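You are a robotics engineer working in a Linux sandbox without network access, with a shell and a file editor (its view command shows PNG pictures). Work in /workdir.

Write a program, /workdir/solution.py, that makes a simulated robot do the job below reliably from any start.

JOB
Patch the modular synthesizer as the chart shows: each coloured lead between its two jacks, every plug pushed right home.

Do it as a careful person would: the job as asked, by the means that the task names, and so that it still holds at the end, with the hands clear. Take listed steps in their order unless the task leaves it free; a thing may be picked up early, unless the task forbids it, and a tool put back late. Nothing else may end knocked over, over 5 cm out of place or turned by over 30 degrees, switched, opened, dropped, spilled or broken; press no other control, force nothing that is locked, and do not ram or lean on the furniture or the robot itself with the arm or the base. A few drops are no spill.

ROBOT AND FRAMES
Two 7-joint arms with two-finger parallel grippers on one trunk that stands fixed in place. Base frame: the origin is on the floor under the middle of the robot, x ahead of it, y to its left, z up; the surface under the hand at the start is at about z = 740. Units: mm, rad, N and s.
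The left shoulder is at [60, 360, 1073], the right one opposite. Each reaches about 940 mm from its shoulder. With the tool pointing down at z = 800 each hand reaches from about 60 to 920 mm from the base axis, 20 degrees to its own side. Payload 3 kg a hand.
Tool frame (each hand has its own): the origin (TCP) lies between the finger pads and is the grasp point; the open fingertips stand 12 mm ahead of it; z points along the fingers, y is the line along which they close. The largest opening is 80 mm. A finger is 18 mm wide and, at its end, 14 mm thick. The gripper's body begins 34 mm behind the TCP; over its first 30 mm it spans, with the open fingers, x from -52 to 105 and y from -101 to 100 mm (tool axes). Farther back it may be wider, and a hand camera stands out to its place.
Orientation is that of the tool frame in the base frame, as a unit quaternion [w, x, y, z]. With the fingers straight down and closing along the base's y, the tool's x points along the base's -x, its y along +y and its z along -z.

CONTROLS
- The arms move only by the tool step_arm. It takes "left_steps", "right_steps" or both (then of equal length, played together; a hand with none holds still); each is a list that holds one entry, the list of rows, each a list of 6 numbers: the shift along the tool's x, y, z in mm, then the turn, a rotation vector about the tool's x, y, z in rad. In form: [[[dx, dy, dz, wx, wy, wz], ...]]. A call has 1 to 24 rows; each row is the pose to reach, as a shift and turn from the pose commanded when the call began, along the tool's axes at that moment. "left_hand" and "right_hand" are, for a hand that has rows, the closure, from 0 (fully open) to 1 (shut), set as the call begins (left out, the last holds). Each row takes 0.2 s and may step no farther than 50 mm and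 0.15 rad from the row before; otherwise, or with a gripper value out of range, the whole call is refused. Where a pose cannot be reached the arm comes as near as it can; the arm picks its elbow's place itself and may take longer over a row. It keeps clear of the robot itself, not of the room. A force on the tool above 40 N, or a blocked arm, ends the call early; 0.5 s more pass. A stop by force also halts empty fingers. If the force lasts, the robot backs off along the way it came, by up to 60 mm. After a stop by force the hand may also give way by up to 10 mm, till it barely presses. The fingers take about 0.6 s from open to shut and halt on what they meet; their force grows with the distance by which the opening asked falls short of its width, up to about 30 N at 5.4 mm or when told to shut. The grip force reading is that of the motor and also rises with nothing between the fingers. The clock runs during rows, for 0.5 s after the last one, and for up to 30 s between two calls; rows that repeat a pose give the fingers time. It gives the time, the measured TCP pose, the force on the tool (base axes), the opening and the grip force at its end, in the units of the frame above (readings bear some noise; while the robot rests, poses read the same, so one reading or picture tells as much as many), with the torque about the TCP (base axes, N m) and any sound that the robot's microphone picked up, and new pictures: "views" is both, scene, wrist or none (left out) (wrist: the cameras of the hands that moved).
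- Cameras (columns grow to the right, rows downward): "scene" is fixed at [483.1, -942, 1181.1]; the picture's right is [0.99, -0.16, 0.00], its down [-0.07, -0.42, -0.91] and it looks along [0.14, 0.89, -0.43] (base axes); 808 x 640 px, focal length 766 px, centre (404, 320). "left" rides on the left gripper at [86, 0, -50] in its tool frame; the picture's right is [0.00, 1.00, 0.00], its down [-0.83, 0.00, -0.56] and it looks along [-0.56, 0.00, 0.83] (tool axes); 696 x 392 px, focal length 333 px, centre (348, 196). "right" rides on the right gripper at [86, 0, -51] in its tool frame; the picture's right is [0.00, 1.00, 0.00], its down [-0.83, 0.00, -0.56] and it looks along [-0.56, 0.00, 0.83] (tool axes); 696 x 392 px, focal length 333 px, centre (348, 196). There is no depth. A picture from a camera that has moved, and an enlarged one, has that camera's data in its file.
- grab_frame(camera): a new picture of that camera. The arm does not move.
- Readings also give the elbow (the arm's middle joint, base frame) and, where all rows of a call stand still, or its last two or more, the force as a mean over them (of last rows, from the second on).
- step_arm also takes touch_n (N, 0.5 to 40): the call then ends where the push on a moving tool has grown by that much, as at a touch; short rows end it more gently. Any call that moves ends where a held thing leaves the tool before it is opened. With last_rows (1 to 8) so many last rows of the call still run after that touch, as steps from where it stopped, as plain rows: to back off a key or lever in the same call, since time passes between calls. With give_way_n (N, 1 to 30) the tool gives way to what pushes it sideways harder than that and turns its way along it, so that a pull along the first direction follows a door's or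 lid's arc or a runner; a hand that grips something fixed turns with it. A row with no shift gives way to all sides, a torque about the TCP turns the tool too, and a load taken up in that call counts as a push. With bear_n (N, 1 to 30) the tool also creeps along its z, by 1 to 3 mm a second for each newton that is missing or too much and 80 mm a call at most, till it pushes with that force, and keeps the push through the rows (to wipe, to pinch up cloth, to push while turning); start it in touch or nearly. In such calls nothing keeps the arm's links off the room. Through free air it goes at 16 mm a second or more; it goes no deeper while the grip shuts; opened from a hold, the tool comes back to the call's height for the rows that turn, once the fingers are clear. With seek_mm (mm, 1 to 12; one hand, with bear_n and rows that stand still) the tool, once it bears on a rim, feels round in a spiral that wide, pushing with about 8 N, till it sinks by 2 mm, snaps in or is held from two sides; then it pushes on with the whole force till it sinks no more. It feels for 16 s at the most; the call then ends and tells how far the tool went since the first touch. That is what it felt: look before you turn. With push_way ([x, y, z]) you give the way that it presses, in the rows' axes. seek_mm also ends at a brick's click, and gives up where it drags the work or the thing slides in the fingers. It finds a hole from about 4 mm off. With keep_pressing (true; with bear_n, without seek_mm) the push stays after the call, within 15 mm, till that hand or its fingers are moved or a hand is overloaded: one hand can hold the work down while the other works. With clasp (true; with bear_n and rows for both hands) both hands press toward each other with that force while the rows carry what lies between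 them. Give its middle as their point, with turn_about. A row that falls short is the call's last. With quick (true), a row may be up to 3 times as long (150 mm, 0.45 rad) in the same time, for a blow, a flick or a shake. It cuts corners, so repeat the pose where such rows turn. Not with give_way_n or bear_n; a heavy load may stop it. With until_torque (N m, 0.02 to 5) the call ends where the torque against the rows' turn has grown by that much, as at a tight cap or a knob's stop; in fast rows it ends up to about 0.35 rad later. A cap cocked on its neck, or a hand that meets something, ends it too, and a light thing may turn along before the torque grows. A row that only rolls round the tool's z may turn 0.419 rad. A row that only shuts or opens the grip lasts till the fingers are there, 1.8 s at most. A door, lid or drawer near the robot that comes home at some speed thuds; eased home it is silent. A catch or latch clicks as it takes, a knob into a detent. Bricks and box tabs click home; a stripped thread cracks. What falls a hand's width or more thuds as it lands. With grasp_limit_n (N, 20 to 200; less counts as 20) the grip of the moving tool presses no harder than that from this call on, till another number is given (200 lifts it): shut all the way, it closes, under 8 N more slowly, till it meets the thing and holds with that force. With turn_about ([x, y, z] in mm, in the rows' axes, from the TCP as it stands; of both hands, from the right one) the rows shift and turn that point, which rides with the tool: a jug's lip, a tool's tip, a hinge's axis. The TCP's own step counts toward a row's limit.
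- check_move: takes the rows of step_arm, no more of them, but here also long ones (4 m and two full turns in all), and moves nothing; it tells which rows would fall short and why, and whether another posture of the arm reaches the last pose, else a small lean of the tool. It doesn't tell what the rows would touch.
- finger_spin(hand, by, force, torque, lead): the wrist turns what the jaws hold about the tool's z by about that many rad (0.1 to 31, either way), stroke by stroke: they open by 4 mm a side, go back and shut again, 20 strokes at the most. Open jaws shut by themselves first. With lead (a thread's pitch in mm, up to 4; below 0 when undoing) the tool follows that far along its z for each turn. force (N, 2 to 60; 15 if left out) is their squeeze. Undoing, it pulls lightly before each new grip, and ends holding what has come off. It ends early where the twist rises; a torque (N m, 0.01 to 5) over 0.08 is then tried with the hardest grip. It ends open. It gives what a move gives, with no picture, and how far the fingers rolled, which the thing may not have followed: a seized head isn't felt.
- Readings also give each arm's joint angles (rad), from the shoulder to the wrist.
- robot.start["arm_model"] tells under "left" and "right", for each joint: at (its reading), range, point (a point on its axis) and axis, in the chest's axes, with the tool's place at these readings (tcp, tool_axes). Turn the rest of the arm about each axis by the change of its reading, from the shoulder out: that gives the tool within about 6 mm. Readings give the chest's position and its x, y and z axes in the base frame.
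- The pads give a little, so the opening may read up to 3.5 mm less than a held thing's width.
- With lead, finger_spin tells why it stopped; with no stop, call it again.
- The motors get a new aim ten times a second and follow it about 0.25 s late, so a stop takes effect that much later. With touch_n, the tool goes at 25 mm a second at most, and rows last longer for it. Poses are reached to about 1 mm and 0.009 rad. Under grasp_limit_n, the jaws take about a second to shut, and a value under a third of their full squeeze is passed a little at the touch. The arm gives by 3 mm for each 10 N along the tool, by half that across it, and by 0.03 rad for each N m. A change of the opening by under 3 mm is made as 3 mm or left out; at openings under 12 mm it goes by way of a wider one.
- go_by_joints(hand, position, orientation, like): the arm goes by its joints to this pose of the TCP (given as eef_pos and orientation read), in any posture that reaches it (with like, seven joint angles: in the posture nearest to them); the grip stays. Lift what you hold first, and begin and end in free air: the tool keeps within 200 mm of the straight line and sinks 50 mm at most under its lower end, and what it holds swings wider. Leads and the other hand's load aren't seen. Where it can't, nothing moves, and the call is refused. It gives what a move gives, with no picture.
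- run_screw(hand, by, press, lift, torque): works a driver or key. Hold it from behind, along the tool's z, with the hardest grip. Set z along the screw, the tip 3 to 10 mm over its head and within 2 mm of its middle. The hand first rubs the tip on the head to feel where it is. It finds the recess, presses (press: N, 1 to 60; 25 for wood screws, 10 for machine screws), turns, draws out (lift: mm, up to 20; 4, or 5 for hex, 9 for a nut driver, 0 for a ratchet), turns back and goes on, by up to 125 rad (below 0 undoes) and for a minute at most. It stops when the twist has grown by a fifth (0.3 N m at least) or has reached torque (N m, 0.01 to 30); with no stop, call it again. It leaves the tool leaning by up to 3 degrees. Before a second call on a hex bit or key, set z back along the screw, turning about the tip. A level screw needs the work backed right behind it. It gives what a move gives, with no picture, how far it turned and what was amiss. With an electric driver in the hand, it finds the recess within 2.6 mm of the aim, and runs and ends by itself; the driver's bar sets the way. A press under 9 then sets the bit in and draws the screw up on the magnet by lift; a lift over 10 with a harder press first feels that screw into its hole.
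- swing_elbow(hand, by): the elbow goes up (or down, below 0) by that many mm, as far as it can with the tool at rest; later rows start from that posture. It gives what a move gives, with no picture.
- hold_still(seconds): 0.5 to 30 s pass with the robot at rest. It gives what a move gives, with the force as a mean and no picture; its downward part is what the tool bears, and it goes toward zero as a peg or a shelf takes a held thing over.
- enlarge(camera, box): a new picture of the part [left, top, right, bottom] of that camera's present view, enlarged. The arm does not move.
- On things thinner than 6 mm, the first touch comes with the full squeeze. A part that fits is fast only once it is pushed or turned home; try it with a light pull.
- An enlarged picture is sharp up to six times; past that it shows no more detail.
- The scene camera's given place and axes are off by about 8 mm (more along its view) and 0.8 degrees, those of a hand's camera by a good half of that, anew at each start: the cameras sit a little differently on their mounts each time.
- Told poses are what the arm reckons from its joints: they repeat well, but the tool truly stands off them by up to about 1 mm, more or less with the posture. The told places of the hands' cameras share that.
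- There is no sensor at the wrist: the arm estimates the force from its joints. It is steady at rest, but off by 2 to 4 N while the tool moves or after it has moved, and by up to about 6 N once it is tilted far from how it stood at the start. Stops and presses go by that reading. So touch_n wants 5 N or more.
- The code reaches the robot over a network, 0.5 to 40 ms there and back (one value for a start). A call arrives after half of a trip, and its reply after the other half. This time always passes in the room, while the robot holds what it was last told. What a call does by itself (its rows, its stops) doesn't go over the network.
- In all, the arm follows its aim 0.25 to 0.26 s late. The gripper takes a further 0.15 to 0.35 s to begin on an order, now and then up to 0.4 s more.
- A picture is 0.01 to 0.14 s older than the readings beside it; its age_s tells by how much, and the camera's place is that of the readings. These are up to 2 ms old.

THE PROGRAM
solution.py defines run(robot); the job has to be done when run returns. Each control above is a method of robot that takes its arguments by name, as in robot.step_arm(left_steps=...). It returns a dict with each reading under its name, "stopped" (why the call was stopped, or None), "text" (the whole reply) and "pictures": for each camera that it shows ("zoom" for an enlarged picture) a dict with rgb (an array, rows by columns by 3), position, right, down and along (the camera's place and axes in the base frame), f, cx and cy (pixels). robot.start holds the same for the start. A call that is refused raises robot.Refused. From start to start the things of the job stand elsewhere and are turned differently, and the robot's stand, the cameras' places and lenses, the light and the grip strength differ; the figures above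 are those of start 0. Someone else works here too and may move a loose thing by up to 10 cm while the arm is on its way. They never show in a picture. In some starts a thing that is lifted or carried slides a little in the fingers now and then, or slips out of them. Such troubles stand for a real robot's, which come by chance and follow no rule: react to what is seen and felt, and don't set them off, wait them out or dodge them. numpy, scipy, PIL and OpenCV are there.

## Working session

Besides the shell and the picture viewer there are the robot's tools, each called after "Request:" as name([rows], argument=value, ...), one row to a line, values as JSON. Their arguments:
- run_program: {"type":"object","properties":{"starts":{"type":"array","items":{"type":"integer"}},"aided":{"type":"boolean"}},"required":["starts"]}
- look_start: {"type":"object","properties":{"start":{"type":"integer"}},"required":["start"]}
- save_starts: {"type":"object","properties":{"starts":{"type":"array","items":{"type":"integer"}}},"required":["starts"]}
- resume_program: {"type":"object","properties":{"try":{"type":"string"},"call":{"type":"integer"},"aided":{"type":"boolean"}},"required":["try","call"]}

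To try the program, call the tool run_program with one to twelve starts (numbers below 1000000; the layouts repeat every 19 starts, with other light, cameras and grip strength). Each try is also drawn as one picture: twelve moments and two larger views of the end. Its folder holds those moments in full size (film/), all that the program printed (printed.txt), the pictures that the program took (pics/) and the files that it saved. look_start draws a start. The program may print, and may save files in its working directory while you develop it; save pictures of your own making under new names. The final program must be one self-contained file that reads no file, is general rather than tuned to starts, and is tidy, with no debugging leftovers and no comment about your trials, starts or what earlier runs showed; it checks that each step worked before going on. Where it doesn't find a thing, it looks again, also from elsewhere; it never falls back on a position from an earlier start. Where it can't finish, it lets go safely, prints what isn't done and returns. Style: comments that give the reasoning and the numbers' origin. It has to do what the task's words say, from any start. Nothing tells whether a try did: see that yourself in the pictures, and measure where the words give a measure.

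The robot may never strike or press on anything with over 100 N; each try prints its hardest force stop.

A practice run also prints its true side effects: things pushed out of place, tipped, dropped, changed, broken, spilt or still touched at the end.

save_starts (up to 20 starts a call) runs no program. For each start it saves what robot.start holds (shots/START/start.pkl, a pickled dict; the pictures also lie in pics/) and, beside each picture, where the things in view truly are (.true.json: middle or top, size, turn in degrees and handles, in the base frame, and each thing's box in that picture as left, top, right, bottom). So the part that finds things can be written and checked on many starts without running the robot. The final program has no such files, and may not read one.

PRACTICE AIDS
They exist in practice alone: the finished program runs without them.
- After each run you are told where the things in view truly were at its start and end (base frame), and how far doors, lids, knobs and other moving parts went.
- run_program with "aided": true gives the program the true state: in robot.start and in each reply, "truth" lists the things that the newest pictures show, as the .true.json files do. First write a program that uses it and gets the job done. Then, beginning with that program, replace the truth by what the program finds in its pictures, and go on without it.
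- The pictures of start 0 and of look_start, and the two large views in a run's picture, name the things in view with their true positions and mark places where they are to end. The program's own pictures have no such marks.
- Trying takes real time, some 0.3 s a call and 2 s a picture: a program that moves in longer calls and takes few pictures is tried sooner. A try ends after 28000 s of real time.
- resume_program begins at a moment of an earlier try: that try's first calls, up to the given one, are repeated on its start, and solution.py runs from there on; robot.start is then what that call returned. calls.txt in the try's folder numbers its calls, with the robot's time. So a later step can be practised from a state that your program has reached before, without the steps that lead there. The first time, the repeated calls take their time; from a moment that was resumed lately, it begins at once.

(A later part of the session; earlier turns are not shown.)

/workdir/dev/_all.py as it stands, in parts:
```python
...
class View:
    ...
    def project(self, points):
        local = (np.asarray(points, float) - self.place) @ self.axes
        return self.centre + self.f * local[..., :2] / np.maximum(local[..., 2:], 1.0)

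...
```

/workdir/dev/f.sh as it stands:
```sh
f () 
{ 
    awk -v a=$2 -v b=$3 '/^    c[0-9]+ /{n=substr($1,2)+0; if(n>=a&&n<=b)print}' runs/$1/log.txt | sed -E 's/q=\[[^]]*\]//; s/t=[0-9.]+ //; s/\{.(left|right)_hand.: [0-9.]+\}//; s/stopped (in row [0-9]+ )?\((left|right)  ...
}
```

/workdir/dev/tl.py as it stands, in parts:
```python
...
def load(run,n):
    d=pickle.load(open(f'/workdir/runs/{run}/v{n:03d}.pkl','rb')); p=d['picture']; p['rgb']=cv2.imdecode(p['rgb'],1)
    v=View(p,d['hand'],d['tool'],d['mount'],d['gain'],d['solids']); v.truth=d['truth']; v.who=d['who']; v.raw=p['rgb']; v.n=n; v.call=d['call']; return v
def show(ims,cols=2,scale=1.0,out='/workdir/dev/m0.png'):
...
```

```bash
cd /workdir; cat src/a_head.py src/f_hands.py
```

```text
"""Patch the modular synthesizer as its chart shows.

A plug lies on the table but has to go in upright, between neighbours 34 mm away, and only a hand
that holds it from behind has room for that. So one hand (the giver) picks the plug up by its front
end and holds it out, and the other (the inserter) takes it along its axis and pushes it home.

Lengths are in mm, forces in N and angles in degrees; places are in the base frame unless said.
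"""
import contextlib
import itertools

import cv2
import numpy as np
from scipy.optimize import least_squares
from scipy.spatial import cKDTree
from scipy.spatial.transform import Rotation

# The synthesizer, from the middle of its front row of jacks: x to its back, y to its left.
# The jacks stand on a 34 mm grid in two rows 36 mm apart, each in a dark ring.
JACKS = {
    "SEQ CLOCK": (0, 187), "SEQ GATE": (0, 153), "SEQ PITCH": (36, 187),
    "OSC PITCH": (36, 119), "OSC SINE": (36, 85), "OSC RAMP": (0, 85),
    "ENV GATE": (0, 51), "ENV OUT": (36, 17), "LFO SINE": (0, -17), "LFO SQUARE": (36, -51),
    "FILTER IN": (36, -85), "FILTER CUTOFF": (0, -85), "FILTER OUT": (0, -119),
    "AMP LEVEL": (36, -153), "AMP OUT": (36, -187), "AMP IN": (0, -187),
}
JACK_XY = np.array(list(JACKS.values()), float)
RING_RADIUS = 6.2
CASE_X, CASE_Y, CASE_HEIGHT, KNOBS_X = (-24.0, 112.0), 218.0, 52.0, 95.0
TABLE_Z = 740.0  # from the task; the panel's measured height refines it
TABLE_FRONT = 345.0  # the table begins at this x at the latest

# A plug, measured back from the front face of its body: pin ahead, then body, sleeve and cord.
PIN, BODY, SLEEVE = 14.0, 26.0, 10.0
BODY_RADIUS, CORD_RADIUS, CORD_LENGTH = 5.45, 2.0, 296.0
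HUES = {"red": 0, "orange": 24, "yellow": 47, "green": 138, "blue": 222, "purple": 270}

HANDS = ("left", "right")
OTHER = {"left": "right", "right": "left"}
SIDE = {"left": 1.0, "right": -1.0}
UP = np.array([0.0, 0.0, 1.0])
DOWN = np.diag([-1.0, 1.0, -1.0])  # fingers down, camera toward the robot


class Trouble(Exception):
    """A step did not work; the caller looks again and tries anew."""


# ---------------------------------------------------------------------------- geometry

def unit(v):
    v = np.asarray(v, float)
    return v / np.maximum(np.linalg.norm(v, axis=-1, keepdims=True), 1e-9)


def turn(axis, degrees):
    return Rotation.from_euler(axis, degrees, degrees=True).as_matrix()


def from_rotvec(vector):
    return Rotation.from_rotvec(vector).as_matrix()


def to_rotvec(matrix):
    return Rotation.from_matrix(matrix).as_rotvec()


def heading(v):
    return np.degrees(np.arctan2(v[1], v[0]))


def level(degrees):
    """The level unit vector with this heading."""
    return turn("z", degrees)[:, 0]


def wrap(degrees):
    return (degrees + 180.0) % 360.0 - 180.0


def at_height(point, z):
    return np.array([point[0], point[1], z], float)


def upright(yaw, lean=0.0):
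    """Fingers down, turned by yaw; a lean of 34 makes the hand's camera look straight down."""
    return turn("z", yaw) @ turn("y", lean) @ DOWN


# ---------------------------------------------------------------------------- the arms

FINGERTIP = 12.0  # ahead of the TCP
HOME_FORCE = 18.0  # takes a plug that has snapped in to its stop; it slides in the pads at about 23


def hand_boxes(opening):
    """The gripper as boxes (low, high) in tool axes: fingers, their cranks, body, box, camera."""
    gap = opening / 2
    boxes = [((-9, gap, -12), (9, gap + 14, 12)), ((-11, gap + 4, -36), (11, gap + 28, -8))]
    boxes += [((low[0], -high[1], low[2]), (high[0], -low[1], high[2])) for low, high in boxes]
    boxes += [((-24, -101, -46), (24, 101, -34)), ((-33, -103, -110), (33, 103, -46)),
              ((-52, -22, -110), (-30, 22, -48)), ((68, -17, -70), (106, 17, -34))]
    return np.array(boxes, float)


UNDERSIDE = np.vstack([np.linspace((x, low[1], high[2]), (x, high[1], high[2]), 25)
                       for low, high in hand_boxes(40) for x in np.linspace(low[0], high[0], 5)])


class Chain:
    """One arm's joints, from the robot's model of it."""

    def __init__(self, start, hand):
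        model = start["arm_model"][hand]
        self.home, self.limits = np.array(model["at"]), np.transpose(model["range"])
        self.points = np.vstack([model["point"], model["tcp"]]) + start["chest position"]
        self.hinges, self.axes = unit(model["axis"]), np.transpose(model["tool_axes"])

    def tool(self, angles):
        place, turned = self.points[0], np.eye(3)
        turns = from_rotvec(self.hinges * (angles - self.home)[:, None])
        for own, link in zip(turns, np.diff(self.points, axis=0)):
            turned = turned @ own
            place = place + turned @ link
        return place, turned @ self.axes

    def elbow_up(self, place, axes):
        """Joint angles for a pose with the upper arm hardly rolled, which keeps the elbow up and in."""
        def misses(angles):
            tool = self.tool(angles)
            return [*(tool[0] - place), *300 * to_rotvec(tool[1] @ axes.T), 20 * (angles[2] - 0.25)]

        return least_squares(misses, self.home, bounds=self.limits).x


class Arms:
    """The robot's controls in terms of poses in the base frame."""

    def __init__(self, robot):
        self.robot, self.state, self.heard = robot, dict(robot.start), []
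        self.wall = 500.0  # the y of the wall on the left; taken as near till it has been seen
        self.strain = {}  # for a hand that presses, how far its aim lies beyond where it stands
        self.mount = {hand: np.zeros(6) for hand in HANDS}
        self.gain = {hand: np.ones(3) for hand in HANDS}
        self.lens = {hand: self.view(hand, robot.start["pictures"][hand]) for hand in HANDS}
        self.chain = {hand: Chain(robot.start, hand) for hand in HANDS}
        self.shoulder = {hand: self.chain[hand].points[0] for hand in HANDS}

    def call(self, control, **arguments):
        reply = getattr(self.robot, control)(**arguments)
        self.state.update(reply)
        self.heard += [line for line in reply["text"].splitlines() if line.startswith("heard")]
        return reply

    def count(self, sound):
        """How often this sound has been heard so far."""
        return sum(sound in line for line in self.heard)

    def pose(self, hand):
        w, x, y, z = self.state[hand + "_orientation"]
        place = np.array(self.state[hand + "_eef_pos"], float)
        return place, Rotation.from_quat([x, y, z, w]).as_matrix()

    def force(self, hand):
        return np.array(self.state[hand + "_wrist_force"], float)

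    def opening(self, hand):
        return self.state[hand + "_opening"]

    def view(self, hand, picture):
        solids = [(*self.pose(other), low - 1, high + 1) for other in HANDS
                  for low, high in hand_boxes(self.opening(other))[:7 if other == hand else 8]]
        return View(picture, hand, self.pose(hand), self.mount[hand], self.gain[hand], solids)

    def look(self, hand, at=None, width=None):
        """A picture of the hand's camera; with at, an enlarged one about width mm wide there."""
        if at is None:
            return self.view(hand, self.call("grab_frame", camera=hand)["pictures"][hand])
        lens = self.lens[hand]
        lens.remount(self.mount[hand])
        place, axes = self.pose(hand)
        point = lens.tool[0] + lens.tool[1] @ ((at - place) @ axes)
        depth = max((point - lens.place) @ lens.axes[:, 2], 1.0)
        return self.enlarge(hand, lens.project(point), width * lens.f / depth)

    def enlarge(self, hand, pixel, width):
        size = np.array(self.lens[hand].rgb.shape[1::-1])
        half = size * np.clip(width / size[0], 1 / 6, 0.95) / 2
        middle = np.clip(pixel, half, size - half)
        box = [int(round(side)) for side in (*(middle - half), *(middle + half))]
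        return self.view(hand, self.call("enlarge", camera=hand, box=box)["pictures"]["zoom"])

    def attitude(self, hand, place, axes):
        """An orientation as a tilt from straight down and a twist that the last joint can follow.

        That joint turns 164 degrees either way from where the camera points 45 degrees outward of
        the shoulder, so the twist is counted from there. Also returns how far off that it is.
        """
        sine = np.cross(-UP, axes[:, 2])
        tilt = unit(sine) * np.arctan2(np.linalg.norm(sine), -axes[2, 2])
        twist = heading(-(from_rotvec(tilt).T @ axes)[:, 0])
        middle = heading(place - 207 * axes[:, 2] - self.shoulder[hand]) - 45 * SIDE[hand]
        return tilt, middle + wrap(twist - middle), abs(wrap(twist - middle))

    def spare_reach(self, hand, place, axes):
        """How many mm the pose lies inside the hand's reach; below 0 if it can't be taken.

        From the arm's model: the wrist is 207 mm behind the TCP and 88 mm off the tool's axis, and
        the elbow lets it be 215 to 719 mm from the shoulder.
        """
        to_flange = place - 207 * axes[:, 2] - self.shoulder[hand]
        outward = unit(to_flange - (to_flange @ axes[:, 2]) * axes[:, 2])
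        span = np.linalg.norm(to_flange - 88 * outward)
        return min(712 - span, span - 250, 3 * (156 - self.attitude(hand, place, axes)[2]))

    def within_reach(self, hand, place, axes=None):
        """The place, drawn in toward the shoulder as far as the hand needs; axes None keeps them."""
        place, axes = np.array(place, float), self.pose(hand)[1] if axes is None else axes
        while np.linalg.norm(place - 207 * axes[:, 2] - self.shoulder[hand]) > 760:
            place += 10 * unit(self.shoulder[hand] - place)
        return place

    def move(self, goals, speed=200.0, opening=None, **options):
        """Take hands along straight lines to goals, {hand: (place, axes)}; axes None keeps them.

        Returns whether the move was ended by the touch that the options asked for.
        """
        paths, rows = {}, 1.0
        self.relax(*goals)
        for hand, (place, axes) in goals.items():
            start, start_axes = self.pose(hand)
            tilt, twist, _ = self.attitude(hand, start, start_axes)
            end = self.attitude(hand, place, start_axes if axes is None else axes)
            shift, swing, spin = place - start, end[0] - tilt, end[1] - twist
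            if axes is None or abs(wrap(spin)) < 8:
                spin = wrap(spin)
            paths[hand] = (start, shift, tilt, swing, twist, spin)
            rows = max(rows, np.linalg.norm(shift) / (0.2 * speed),
                       np.hypot(np.linalg.norm(swing), np.radians(spin)) / 0.125)
        calls = int(np.ceil(rows / 21))
        count = int(np.ceil(rows / calls))
        # Easing in and out keeps a hanging lead from swinging, and the last picture sharp.
        shares = np.cumsum([0.3, 0.7] + [1.0] * (count - 2) + [0.7, 0.3] if count > 1 else [1.0])
        for part in range(calls):
            steps = {}
            for hand, (start, shift, tilt, swing, twist, spin) in paths.items():
                place, axes = self.pose(hand)
                steps[hand] = [
                    [*(start + s * shift - place) @ axes,
                     *to_rotvec(axes.T @ from_rotvec(tilt + s * swing) @ upright(twist + s * spin))]
                    for s in (part + shares / shares[-1]) / calls]
            if self.step(steps, opening, **options):
                return True
            # The forearm touches the wall with the elbow 90 mm from it. Up is also in.
            if "left" in goals and self.state["left_elbow"][1] > max(self.wall - 150, 400):
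                self.call("swing_elbow", hand="left", by=150)
        for hand, (place, _) in goals.items():
            if np.linalg.norm(self.pose(hand)[0] - place) > 15:
                raise Trouble(f"the {hand} hand fell short of its goal")
        return False

    def step(self, steps, opening=None, pressing=False, **options):
        """Play rows, {hand: rows}. Returns whether they were ended by a touch that was expected."""
        for hand, rows in steps.items():
            options[hand + "_steps"] = [np.array(rows, float).tolist()]
            if opening is not None:
                options[hand + "_hand"] = float(1 - opening / 80)
        stopped = self.call("step_arm", **options)["stopped"]
        # Hard on hard, a touch can peak at the force limit before it is felt.
        if stopped and not ("force on the tool" in stopped and (pressing or "touch_n" in options)):
            raise Trouble(stopped)
        return bool(stopped)

    def go(self, hand, place, axes=None, **options):
        return self.move({hand: (np.array(place, float), axes)}, **options)

    def by_joints(self, hand, place, axes, angles):
        """Go to a pose by the joints, in the posture nearest to angles. Returns whether it could."""
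        x, y, z, w = Rotation.from_matrix(axes).as_quat()
        try:
            reply = self.call("go_by_joints", hand=hand, position=list(place),
                              orientation=[w, x, y, z], like=list(angles))
        except self.robot.Refused:
            log("NOTE refused")
            return False
        if reply["stopped"]:
            raise Trouble(reply["stopped"])
        return True

    def unwind(self, hand, place, axes):
        """Go to a pose with the elbow up: a straight move that tilts the hand swings it outward."""
        self.relax(hand)
        start, goal = self.state[hand + "_joint angles"], self.chain[hand].elbow_up(place, axes)
        lowest = min(self.pose(hand)[0][2], place[2]) - 20
        if self.by_joints(hand, place, axes, goal):
            return
        # A long way round for the wrist may be refused whole, yet be taken in parts.
        for angles in np.linspace(start, goal, 4)[1:3]:
            between = self.chain[hand].tool(angles)
            if between[0][2] > lowest:
                self.by_joints(hand, *between, angles)
        if not self.by_joints(hand, place, axes, goal):
            self.go(hand, place, axes, speed=150)

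    def touch_down(self, hand, place):
        """Down to a place just above something hard, and slowly on; either part ends at a touch."""
        if not (self.go(hand, place + 2.5 * UP, speed=18, touch_n=6)
                or self.go(hand, place - 1.5 * UP, speed=4, touch_n=6)):
            self.strain[hand] = min(place[2] - 1.5 - self.pose(hand)[0][2], 0) * UP

    def grip(self, hand, opening):
        self.relax(hand)
        for _ in range(3):
            with contextlib.suppress(Trouble):  # a jolt as the pads meet something halts them
                self.step({hand: [np.zeros(6)] * 2}, opening)
                break
        return self.opening(hand)

    def press(self, hand, force, travel, unloaded):
        """Push straight down till the force has grown by that much from its unloaded reading.

        The push ends early if the hand sinks by more than travel, and stays till the hand is next
        moved. The arm gives about 1 mm to 2 N, but aslant, and the side force that comes of it
        would jam a plug; so each step also goes a little with the side force.
        """
        start, axes = self.pose(hand)
        aim, snaps = start + self.strain.get(hand, 0), self.count("snap")
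        for _ in range(25):
            load = self.force(hand) - unloaded
            missing = (force if self.count("snap") == snaps else HOME_FORCE) - load[2]
            if missing < 0 or start[2] - self.pose(hand)[0][2] > travel:
                break
            shift = np.append(0.2 * load[:2], -np.clip((14 - load[2]) / 3, 1.5, 3.5))
            self.strain.pop(hand, None)  # a stop by force takes the strain away
            if self.step({hand: [[*shift @ axes, 0, 0, 0]] * 2}, pressing=True):
                break
            aim += shift
            self.strain[hand] = aim - self.pose(hand)[0]

    def relax(self, *hands):
        for hand in set(hands) & set(self.strain):
            back = -self.strain.pop(hand) @ self.pose(hand)[1]
            self.step({hand: [[*share * back, 0, 0, 0] for share in (0.5, 1.0)]})
```

```bash
cd /workdir; cat src/g_scene.py; . dev/f.sh; f 021_start29 1 62; ls runs/021_start29 | head -40; grep -v '^    c[0-9]' runs/021_start29/log.txt | cut -c1-200 | head -50
```

```text
# ---------------------------------------------------------------------------- the loose leads

class Scene:
    """What views from above show of the leads: the places each covers, and its lying plugs."""

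    def __init__(self, views, panel, begun):
        self.views, self.panel, self.begun = views, panel, begun
        self.on_table, self.on_panel, self._plugs = {}, {}, {}
        for colour in HUES:
            low, high = [], []
            for view in views:
                pixels = np.argwhere(view.mask(colour))[:, ::-1]
                rays = np.array([view.on_plane(pixels, z) for z in
                                 np.linspace(panel.table + CORD_RADIUS, panel.z + CORD_RADIUS, 6)])
                gaps = panel.distance(rays)
                low.append(rays[0][(gaps.min(0) > 3) & panel.in_work_area(rays[0])])
                high.append(rays[-1][gaps[-1] < -16])  # inside the cheeks, which are brown
            self.on_table[colour], self.on_panel[colour] = np.vstack(low), np.vstack(high)

    def plugs(self, colour):
        """The lead's plugs that lie on the table or the panel, each from the view that fits best."""
        if colour not in self._plugs:
            found = [plug for view in self.views for plug in find_plugs(view, colour, self.panel.table)
                     if self.panel.distance(plug.front) > 0 and self.panel.in_work_area(plug.front)]
            if self.lies_on_panel(colour):
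                found += [plug for view in self.views for plug in find_plugs(view, colour, self.panel.z)
                          if self.panel.distance(plug.front) < -16 and plug.match > 0.75]
            self._plugs[colour] = []
            for plug in sorted(found, key=lambda plug: -plug.match):
                if all(np.linalg.norm(plug.middle - known.middle) > 18 for known in self._plugs[colour]):
                    self._plugs[colour].append(plug)
        return self._plugs[colour][:2]

    def lies_on_panel(self, colour):
        return colour not in self.begun and len(self.on_panel[colour]) > 100  # pixels: 30 mm of cord

    def room(self, colour, points):
        """How near the other leads come to the points; more than 40 mm counts as 40."""
        others = np.vstack([self.on_table[other] for other in HUES if other != colour])
        if len(others) < 5:
            return 40.0
        # The fifth nearest, since single pixels may be grain.
        return min(cKDTree(others[:, :2]).query(np.atleast_2d(points)[:, :2], 5)[0][:, -1].min(), 40.0)

    def in_own_way(self, colour, grasp):
        """How surely (0 to 1) another part of the same lead lies under or between the fingers."""
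        offsets = self.on_table[colour] - grasp.point
        along, across = np.abs(offsets @ grasp.way), np.abs(offsets @ np.cross(UP, grasp.way))
        # Seen aslant, the part itself looks up to 6 mm wider; a plug's pin shows no colour.
        length, own = (10 + PIN, BODY_RADIUS + 6) if grasp.plug else (10, CORD_RADIUS + 5)
        beside = np.sort(across[(along < length) & (across > own)])
        if colour in self.begun or len(beside) <= 12:  # pixels: 3 mm of cord
            return 0.0
        return np.clip((grasp.opening / 2 + 15 - beside[12]) / 4, 0, 1)

    def curl(self, colour, plug):
        """1 if the lead's other plug lies to the left of this one's pin, -1 to the right, else 0."""
        return sum(np.sign(np.cross(plug.way, other.middle - plug.middle)[2])
                   for other in self.plugs(colour) if other is not plug)

    def meets_case(self, colour):
        """Whether the lead comes so close to the case that it may run on underneath."""
        return (self.panel.distance(self.on_table[colour]) < 12).sum() > 3


def find_wall(view, z):
    """The y at which the table ends on the left; a wall stands there, within the elbow's reach."""
    x = view.place[0]  # the camera looks straight down
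    points = grid((x - 100, x + 60), (470, 700), z, 2.0)
    profile = np.median(view.sample(view.brightness(), points), axis=0)
    profile = profile[view.inside(points, 2).all(0)]
    steps = np.abs(profile[4:] - profile[:-4])
    return points[0, steps.argmax() + 2 if steps.max() > 0.1 else len(profile) - 1, 1]


def cord_near(points, point):
    """The middle and the way of the stretch of cord within 12 mm of point, or None."""
    near = points[np.linalg.norm(points - point, axis=1) < 12]
    if len(near) < 12:
        return None
    _, spread, ways = np.linalg.svd(near - near.mean(0), full_matrices=False)
    return (near.mean(0), ways[0]) if spread[0] > 1.8 * spread[1] else None


class Grasp:
    """Fingers down round a point of a lead over a floor; the camera's side then points along way.

    A skew turns the hand away from that. It needs a wider opening, and the closing jaws then turn
    the lead into line.
    """

    def __init__(self, hand, point, way, skew, floor, radius):
        self.hand, self.skew, self.floor = hand, skew, floor
        self.plug, self.back, self.giving = None, None, False
        self.point, self.way = np.array(point, float), unit(at_height(way, 0))
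        # The hand leans with a tipped plug, up to where its camera comes near the table.
        slope = np.degrees(np.arcsin(way[2]))
        self.axes = upright(heading(-self.way) + skew, np.clip(slope, -15, 15) * (abs(slope) > 6))
        self.opening = 2 * radius + 9.5 + 22 * np.tan(np.radians(abs(skew)))
        z, lowest = point[2] - radius + FINGERTIP, floor + np.abs(self.axes[2]) @ [9, 0, FINGERTIP]
        self.hovers = z > lowest + 3
        z = z if self.hovers else lowest
        self.place = point + self.axes[:, 2] / self.axes[2, 2] * (z - point[2])

    def footprint(self):
        half = self.opening / 2 + 14
        return self.place + grid((-9, 10), (-half, half + 1), 0, 3).reshape(-1, 3) @ self.axes.T


class PlugGrasp(Grasp):
    """A grasp so far back from a plug's front; facing is 1 with the camera on the pin's side."""

    def __init__(self, hand, plug, back, facing, skew, floor):
        point = plug.front - back * plug.way
        super().__init__(hand, point, facing * plug.way, skew, floor, BODY_RADIUS)
        self.plug, self.back, self.facing = plug, back, facing
        self.giving = back < BODY / 4  # the rest of the body is left for the other hand

    def moved_to(self, plug, skew):
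        return PlugGrasp(self.hand, plug, self.back, self.facing, skew, self.floor)


class CordGrasp(Grasp):
    """A grasp round the cord; end is the nearest plug, if one was seen."""

    def __init__(self, hand, point, way, skew, floor, end):
        super().__init__(hand, point, way, skew, floor, CORD_RADIUS)
        self.end = end

    def moved_to(self, plug, skew):
        # Up to 120 mm from the plug, this leaves the rest of the cord slack and the hand off the case.
        back = min(np.linalg.norm(self.end.front - self.point), 70)
        point = at_height(plug.front - back * plug.way, self.point[2])
        facing = np.copysign(1, (self.end.middle - self.point) @ self.way)
        return CordGrasp(self.hand, point, facing * plug.way, skew, self.floor, plug)
 c4 look_from L p=[ 717.6 141.3 1019.5] F=[ 0.5 -1.3 -0.8] op=0.0 ey=313 {'left_hand': 1.0, 'right_hand': 1.0} 
 c4 look_from R p=[ 555.1 -364.7 1100. ] F=[ 0.8 -0.7 -0.1] op=0.0 ey=-368 {'left_hand': 1.0, 'right_hand': 1.0} 
 c5 look_from L p=[ 679.4 259.5 1049.6] F=[ 1.8 -1.9 0.3] op=0.0 ey=326 {'left_hand': 1.0, 'right_hand': 1.0} 
 c5 look_from R p=[ 679.2 -259.8 1050.3] F=[ 0.6 -2.1 0.5] op=0.0 ey=-354 {'left_hand': 1.0, 'right_hand': 1.0} 
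 c8 unwind L p=[ 430.2 424.4 1149.7] F=[ 1.4 -1.4 0.1] op=0.0 ey=308 {'hand': 'left'} 
 c9 rake R p=[ 661.1 -111.8 923.6] F=[-0.2 0.3 0.4] op=0.0 ey=-320 
 c10 rake R p=[ 680.5 -109.7 824.2] F=[ 0.1 1. -0.2] op=0.0 ey=-304 
 c11 touch_down R p=[ 680.8 -109.6 759.7] F=[-0.3 0.9 -0.1] op=0.0 ey=-293 {'touch_n': 6} TOUCH
 c12 rake R p=[ 656.3 -108. 759.3] F=[ 0.4 0.7 -1.2] op=0.0 ey=-288 {'touch_n': 9} 
 c13 rake R p=[ 656.8 -107.9 755.7] F=[ 0.2 -0.1 -0.5] op=0.0 ey=-287 {'touch_n': 6} 
 c14 rake R p=[ 596.5 -104.6 755.6] F=[ 0.8 0.2 -0.4] op=0.0 ey=-273 {'touch_n': 9} 
 c15 rake R p=[ 596.6 -104.3 754.6] F=[ 1.3 -0.1 -0.7] op=0.0 ey=-272 {'touch_n': 6} 
 c16 rise R p=[ 596.7 -104.9 799.9] F=[-0.2 0.1 -0.9] op=0.0 ey=-287 
 c17 rise R p=[ 596.4 -104.7 986.9] F=[ 0.5 0.8 -0.1] op=0.0 ey=-318 
 c19 look_from L p=[ 680.5 260.3 1050.4] F=[ 0.4 -0.3 0.4] op=0.0 ey=354 {'left_hand': 1.0, 'right_hand': 1.0} 
 c19 look_from R p=[ 680.3 -259.6 1050.5] F=[ 0.3 -0.5 1.2] op=0.0 ey=-348 {'left_hand': 1.0, 'right_hand': 1.0} 
 c22 unwind R p=[ 429.9 -470.3 1150.1] F=[ 0.6 -0.1 -0.2] op=0.0 ey=-312 {'hand': 'right'} 
 c23 pick L p=[688.2 357. 941.8] F=[-0.1 -1.4 0.3] op=0.0 ey=374 
 c24 aim L p=[723.7 356.3 822.2] F=[-0.6 0.2 -0.3] op=20.1 ey=377 
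 c26 aim L p=[653.7 355.6 822.5] F=[ 0.3 -1.2 -1.1] op=20.1 ey=379 
 c29 withdraw L p=[653.6 355.4 822.3] F=[ 0.5 -0.5 -0.1] op=20.1 ey=378 
 c30 withdraw L p=[653.3 355.3 871.8] F=[ 0. -0.1 -0.9] op=20.1 ey=375 
 c31 withdraw L p=[ 653.8 356.5 1000.7] F=[ 0.2 -1.4 -0.8] op=20.1 ey=368 
 c32 unwind L p=[ 430.1 424. 1150.3] F=[ 1.1 -1.1 0.3] op=20.1 ey=308 {'hand': 'left'} 
 c33 look_from L p=[ 679.6 258.9 1050.2] F=[ 0.6 -0.6 0.7] op=0.0 ey=355 {'left_hand': 1.0, 'right_hand': 1.0} 
 c33 look_from R p=[ 680.1 -259.9 1049.5] F=[-0.2 0.5 1.2] op=0.0 ey=-355 {'left_hand': 1.0, 'right_hand': 1.0} 
 c36 unwind L p=[ 429.9 424.2 1149.9] F=[ 0.2 -1.2 -0.7] op=0.0 ey=308 {'hand': 'left'} 
 c37 rake R p=[ 660.8 -113.1 924.2] F=[ 0.5 -0.3 -0.2] op=0.0 ey=-323 
 c38 rake R p=[ 680.7 -110.1 823.8] F=[-0.1 0.4 -0.5] op=0.0 ey=-307 
 c39 touch_down R p=[ 682. -111.9 760.2] F=[-0.1 0.1 -1.1] op=0.0 ey=-297 {'touch_n': 6} TOUCH
 c40 rake R p=[ 656.1 -110.3 760.3] F=[ 0.6 0. -1. ] op=0.0 ey=-292 {'touch_n': 9} 
 c41 rake R p=[ 656.7 -110.3 755.3] F=[ 0.4 -0.3 0.3] op=0.0 ey=-291 {'touch_n': 6} 
 c42 rake R p=[ 596.4 -106.2 755. ] F=[ 0.6 -0.1 -0.7] op=0.0 ey=-276 {'touch_n': 9} 
 c43 rake R p=[ 596.5 -106.2 755.1] F=[ 0.6 -0.1 -0.6] op=0.0 ey=-276 {'touch_n': 6} 
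 c44 rise R p=[ 596. -105.9 800.3] F=[ 0. 0.9 -0.7] op=0.0 ey=-290 
 c45 rise R p=[ 597.1 -106.8 987. ] F=[-0.2 -0.2 -1.3] op=0.0 ey=-319 
 c47 look_from L p=[ 679.2 259.8 1050.2] F=[ 0.8 -1.7 -0.2] op=0.0 ey=355 {'left_hand': 1.0, 'right_hand': 1.0} 
 c47 look_from R p=[ 679.4 -259.9 1049.9] F=[ 0.2 -1.5 -0.4] op=0.0 ey=-349 {'left_hand': 1.0, 'right_hand': 1.0} 
 c50 unwind L p=[ 429.9 424.2 1150.4] F=[ 0.5 -1.5 0. ] op=0.0 ey=308 {'hand': 'left'} 
 c51 rake R p=[ 660.8 -112. 924.4] F=[ 0.6 -1.1 0.2] op=0.0 ey=-311 
 c52 rake R p=[ 681.1 -112.2 823.5] F=[ 0. 0.1 -0.5] op=0.0 ey=-294 
 c53 touch_down R p=[ 679.5 -112.1 756.4] F=[ 0.1 -0.1 0.6] op=0.0 ey=-283 {'touch_n': 6} 
 c54 touch_down R p=[ 680.5 -112.2 754.5] F=[-0.4 -0.3 1.9] op=0.0 ey=-282 {'touch_n': 6} 
 c55 relax R p=[ 680.4 -112.3 754.5] F=[ 0.1 -0.2 0.3] op=0.0 ey=-282 
 c56 rake R p=[ 656.2 -110. 754.6] F=[ 1.2 0.5 -0.2] op=0.0 ey=-277 {'touch_n': 9} 
 c57 rake R p=[ 656.3 -110. 756. ] F=[ 0.9 0.8 -0.6] op=0.0 ey=-277 {'touch_n': 6} 
 c58 rake R p=[ 596.2 -106.4 755.5] F=[ 0.7 0. -0.2] op=0.0 ey=-262 {'touch_n': 9} 
 c59 rake R p=[ 596.2 -106.5 755.5] F=[ 0.7 -0.1 -0.1] op=0.0 ey=-262 {'touch_n': 6} 
 c60 rise R p=[ 595.8 -106.4 800.3] F=[-0.6 0.2 -1. ] op=0.0 ey=-278 
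 c61 rise R p=[ 597. -106.6 987.1] F=[-1.1 0.1 -0.9] op=0.0 ey=-314 
calls.txt
film
film.png
log.txt
pics
printed.txt
s0018_rake.jpg
s0028_trouble.jpg
s0046_rake.jpg
s0062_rake.jpg
solution.py
state0003.pkl
state0018.pkl
state0032.pkl
state0046.pkl
v000.pkl
v001.pkl
v002.pkl
v003.pkl
v004.pkl
v005.pkl
v006.pkl
v007.pkl
v008.pkl
v009.pkl
v010.pkl
v011.pkl
v012.pkl
v013.pkl
    v000 left __init__ f=333
    v001 right __init__ f=333
    v002 left _run f=333
    v003 right _run f=333
== round 1 after call 3, real 2 s, cpu 2 s, seated [1, 5, 6, 7, 10, 12, 15]
    v004 left survey f=333
    v005 right survey f=333
ROUND orange anchor 7 jack None None pinned False
== round 2 after call 18, real 80 s, cpu 4 s, seated [1, 5, 6, 7, 10, 12, 15]
    v006 left survey f=333
    v007 right survey f=333
ROUND orange anchor 7 jack 13 ('left', array([688.6, 356.2, 745.5]), -88, 0, True) pinned False
    v008 left aim f=333
    v009 left aim f=333
    aimed None
TROUBLE the orange lead is not where it was
== round 3 after call 32, real 115 s, cpu 6 s, seated [1, 5, 6, 7, 10, 12, 15]
    v010 left survey f=333
    v011 right survey f=333
ROUND orange anchor 7 jack None None pinned False
== round 4 after call 46, real 165 s, cpu 8 s, seated [1, 5, 6, 7, 10, 12, 15]
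    v012 left survey f=333
    v013 right survey f=333
ROUND orange anchor 7 jack None None pinned False
END seated [1, 5, 6, 7, 10, 12, 15] real 238 s
```

```bash
cd /workdir; cat dev/t11.py; cat dev/tl.py; cat dev/dbg.py; cat dev/x6.py dev/x7.py dev/x2.py
```

```text
from tl import *
r='/workdir/runs/'
ims=[cv2.imread(r+f)[100:560,50:760,::-1] for f in sys.argv[1:]]
show(ims,2,1.0)
import pickle,glob,time,sys,os
src=''.join(open(f).read() for f in sorted(glob.glob('/workdir/src/[a-z]_*.py')))
open('/workdir/dev/_all.py','w').write(src)
sys.path.insert(0,'/workdir/dev')
from _all import *
np.set_printoptions(precision=2, suppress=True, linewidth=170)
def old(s,n,gain=None,mount=np.zeros(6)):
    p=pickle.load(open(f'/workdir/runs/008_start{s}/p{n:03d}.pkl','rb'))
    v=View(p,p['cam'],p['pose_'+p['cam']],mount,white_balance(p['rgb']) if gain is None else gain); v.truth=p['truth']; return v
def load(run,n):
    d=pickle.load(open(f'/workdir/runs/{run}/v{n:03d}.pkl','rb')); p=d['picture']; p['rgb']=cv2.imdecode(p['rgb'],1)
    v=View(p,d['hand'],d['tool'],d['mount'],d['gain'],d['solids']); v.truth=d['truth']; v.who=d['who']; v.raw=p['rgb']; v.n=n; v.call=d['call']; return v
def show(ims,cols=2,scale=1.0,out='/workdir/dev/m0.png'):
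    L=[]
    for im in ims:
        if isinstance(im,View):
            t=f'{getattr(im,"n","")} {getattr(im,"who","")} {im.hand}'; im=np.clip(getattr(im,'draw',im.rgb),0,255).astype(np.uint8).copy()
            im=cv2.resize(im,None,fx=scale,fy=scale,interpolation=cv2.INTER_AREA); cv2.putText(im,t,(4,14),0,.45,(255,255,0),1,cv2.LINE_AA)
        else: im=cv2.resize(np.clip(im,0,255).astype(np.uint8),None,fx=scale,fy=scale,interpolation=cv2.INTER_AREA)
        L.append(im)
    h=max(i.shape[0] for i in L); w=max(i.shape[1] for i in L); M=np.zeros((h*(-(-len(L)//cols)),w*cols,3),np.uint8)
    for k,i in enumerate(L): M[k//cols*h:k//cols*h+i.shape[0],k%cols*w:k%cols*w+i.shape[1]]=i
    cv2.imwrite(out,M[...,::-1])
def mark(v,pts,col=(255,255,255),r=1):
    if not hasattr(v,'draw'): v.draw=np.clip(v.rgb,0,255).astype(np.uint8).copy()
    for u in v.project(np.array(pts).reshape(-1,3)):
        if np.abs(u).max()<5000: cv2.circle(v.draw,(int(round(u[0])),int(round(u[1]))),r,col,-1 if r<3 else 1)
def markplug(v,p):
    pts,nr=outline(v.place,p); s=v.shows(pts+nr); mark(v,pts[s]); mark(v,pts[~s],(255,0,255)); mark(v,[p.tip],(0,255,255),2)
import re
def rounds(run): return open(f'/workdir/runs/{run}/log.txt').read().split('== round')
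def views_of(run,r,who): return [int(x) for x in re.findall(r'v(\d+) \w+ '+who,rounds(run)[r])]


# ============================================================================ development only
import pickle, time, traceback
np.set_printoptions(precision=1, suppress=True, linewidth=250, legacy="1.25")
_count = itertools.count()
_view, _call, _run = Arms.view, Arms.call, run
_log = open("log.txt", "w")
def log(*a): print(*a, file=_log, flush=True)
def _dbg_view(self, hand, picture):
    v = _view(self, hand, picture)
    v.n = next(_count)
    p = dict(picture); p["rgb"] = cv2.imencode(".jpg", np.asarray(p["rgb"]), [cv2.IMWRITE_JPEG_QUALITY, 98, cv2.IMWRITE_JPEG_SAMPLING_FACTOR, cv2.IMWRITE_JPEG_SAMPLING_FACTOR_444])[1]
    who = [f.name for f in traceback.extract_stack()[:-1] if f.name not in ("look", "enlarge", "<listcomp>", "look_from")][-1]
    job = globals().get("_job")
    pickle.dump(dict(picture=p, hand=hand, tool=v.tool, mount=self.mount[hand], gain=self.gain[hand], solids=v.solids,
                     panel=job and job.panel and (job.panel.origin, job.panel.yaw), colour=job and job.colour,
                     truth=self.state.get("truth"), who=who, call=getattr(self, "calls", 0)), open(f"v{v.n:03d}.pkl", "wb"))
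    log(f"    v{v.n:03d} {hand} {who} f={v.f:.0f}")
    return v
def _dbg_call(self, control, **kw):
    self.calls = getattr(self, "calls", 0) + 1
    r = _call(self, control, **kw)
    if control not in ("grab_frame", "enlarge"):
        who = [f.name for f in traceback.extract_stack()[:-1] if f.name not in ("go", "move", "step", "grip", "by_joints")][-1]
        opts = {k: (round(v, 2) if isinstance(v, float) else v) for k, v in kw.items() if not k.endswith("_steps") and k not in ("push_way", "like", "position", "orientation")}
        heard = [l for l in r["text"].split("\n") if l.startswith("heard") or "since the first touch" in l]
        for h in HANDS:
            if h + "_steps" in kw or kw.get("hand") == h:
                log(f"    c{self.calls} t={r['time_s']} {who} {h[0].upper()} p={np.array(r[h+'_eef_pos'])} F={np.array(r[h+'_wrist_force'])} op={r[h+'_opening']}"
                    f" q={np.array(r[h+'_joint angles'])} ey={r[h+'_elbow'][1]:.0f} {opts or ''} {heard or ''} {(r['stopped'] or '')[:130]}")
    return r
Arms.view, Arms.call = _dbg_view, _dbg_call
def snap(tag=""):
    p = _job.arms.call("grab_frame", camera="scene")["pictures"]["scene"]
    cv2.imwrite(f"s{_job.arms.calls:04d}_{tag}.jpg", np.asarray(p["rgb"])[..., ::-1])
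def _after(name):
    f = getattr(Job, name)
    def g(self, *a, **k):
        r = f(self, *a, **k); snap(name); return r
    g.__name__ = name; setattr(Job, name, g)
_advance = Job.advance
class _Stop(BaseException): pass
def _dbg_advance(self, colours):
    self.rounds = getattr(self, "rounds", 0) + 1
    if self.rounds > MAX_ROUNDS: raise _Stop()
    pickle.dump(dict(panel=(self.panel.origin, self.panel.yaw), plan=self.plan, wall=self.arms.wall, chart=self.chart, seated=self.seated, tries=self.tries, freed=self.freed, mount=self.arms.mount, gain=self.arms.gain),
                open(f"state{self.arms.calls:04d}.pkl", "wb"))
    log(f"== round {self.rounds} after call {self.arms.calls}, real {time.time() - _t0:.0f} s, cpu {time.process_time():.0f} s, seated {sorted(self.seated)}")
    return _advance(self, colours)
Job.advance = _dbg_advance
_init = Job.__init__
def _dbg_init(self, robot):
    global _job
    _init(self, robot); _job = self
Job.__init__ = _dbg_init
MAX_ROUNDS = 99
def run(robot):
    global _t0
    _t0 = time.time()
    try:
        _run(robot)
    except _Stop:
        pass
    except BaseException:
        log(traceback.format_exc()); print("CRASH", traceback.format_exc()[-300:])
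    log("END seated", sorted(_job.seated), f"real {time.time() - _t0:.0f} s")
    print("seated", len(_job.seated))
def _run(robot):
    st = pickle.load(open(STATE, "rb"))
    start0 = pickle.load(open(START, "rb"))
    class Wrap:
        def __init__(s): s.start = start0; s.Refused = robot.Refused
        def __getattr__(s, n): return getattr(robot, n)
    job = Job(Wrap())
    job.arms.call("hold_still", seconds=0.5)
    for h in HANDS: job.arms.lens[h] = job.arms.look(h)
    job.panel = Panel(*st["panel"]); job.plan = st["plan"]; job.chart = st["chart"]; job.seated = st["seated"]; job.tries = st["tries"]
    job.freed = st["freed"]; job.arms.wall = st["wall"]; job.arms.mount = st["mount"]; job.arms.gain = st["gain"]
    if job.seated: job.scene = True
    job.patch()
MAX_ROUNDS = 4
for _n in ("insert", "rake", "drag_out"): _after(_n)
_CASES = {29: 423, 4: 678, 21: 784, 19: 109}
_run0 = _run
def _run(robot):
    global STATE, START
    for s, c in _CASES.items():
        t = [float(l.split()[1]) for l in open(f"/workdir/runs/020_start{s}/calls.txt") if l.split()[0].isdigit() and c - 4 <= int(l.split()[0]) <= c]
        if min(abs(x - robot.start["time_s"]) for x in t) < 0.25:
            STATE, START = f"/workdir/runs/020_start{s}/state{c:04d}.pkl", f"/workdir/shots/{s % 19}/start.pkl"
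    print(STATE)
    _run0(robot)
for _n in ("insert",): _after(_n)
MAX_ROUNDS = 24
```

```bash
cd /workdir/dev; cat > t22.py <<'E'
from tl import *
ims=[]
for n in (5,7,11,13):
    v=load('021_start29',n); u=v.project(np.array([690,-115,745.])); x,y=int(u[0]),int(u[1])
    ims.append(cv2.resize(np.clip(v.rgb,0,255).astype(np.uint8)[max(y-80,0):y+80,max(x-110,0):x+110],None,fx=3,fy=3,interpolation=cv2.INTER_CUBIC))
ims.append(np.clip(load('021_start29',6).rgb,0,255)); 
ims.append(cv2.imread('/workdir/runs/021_start29/s0018_rake.jpg')[100:560,50:760,::-1])
show(ims,2,1.0)
E
python3 t22.py
```

```text
(no output)
```

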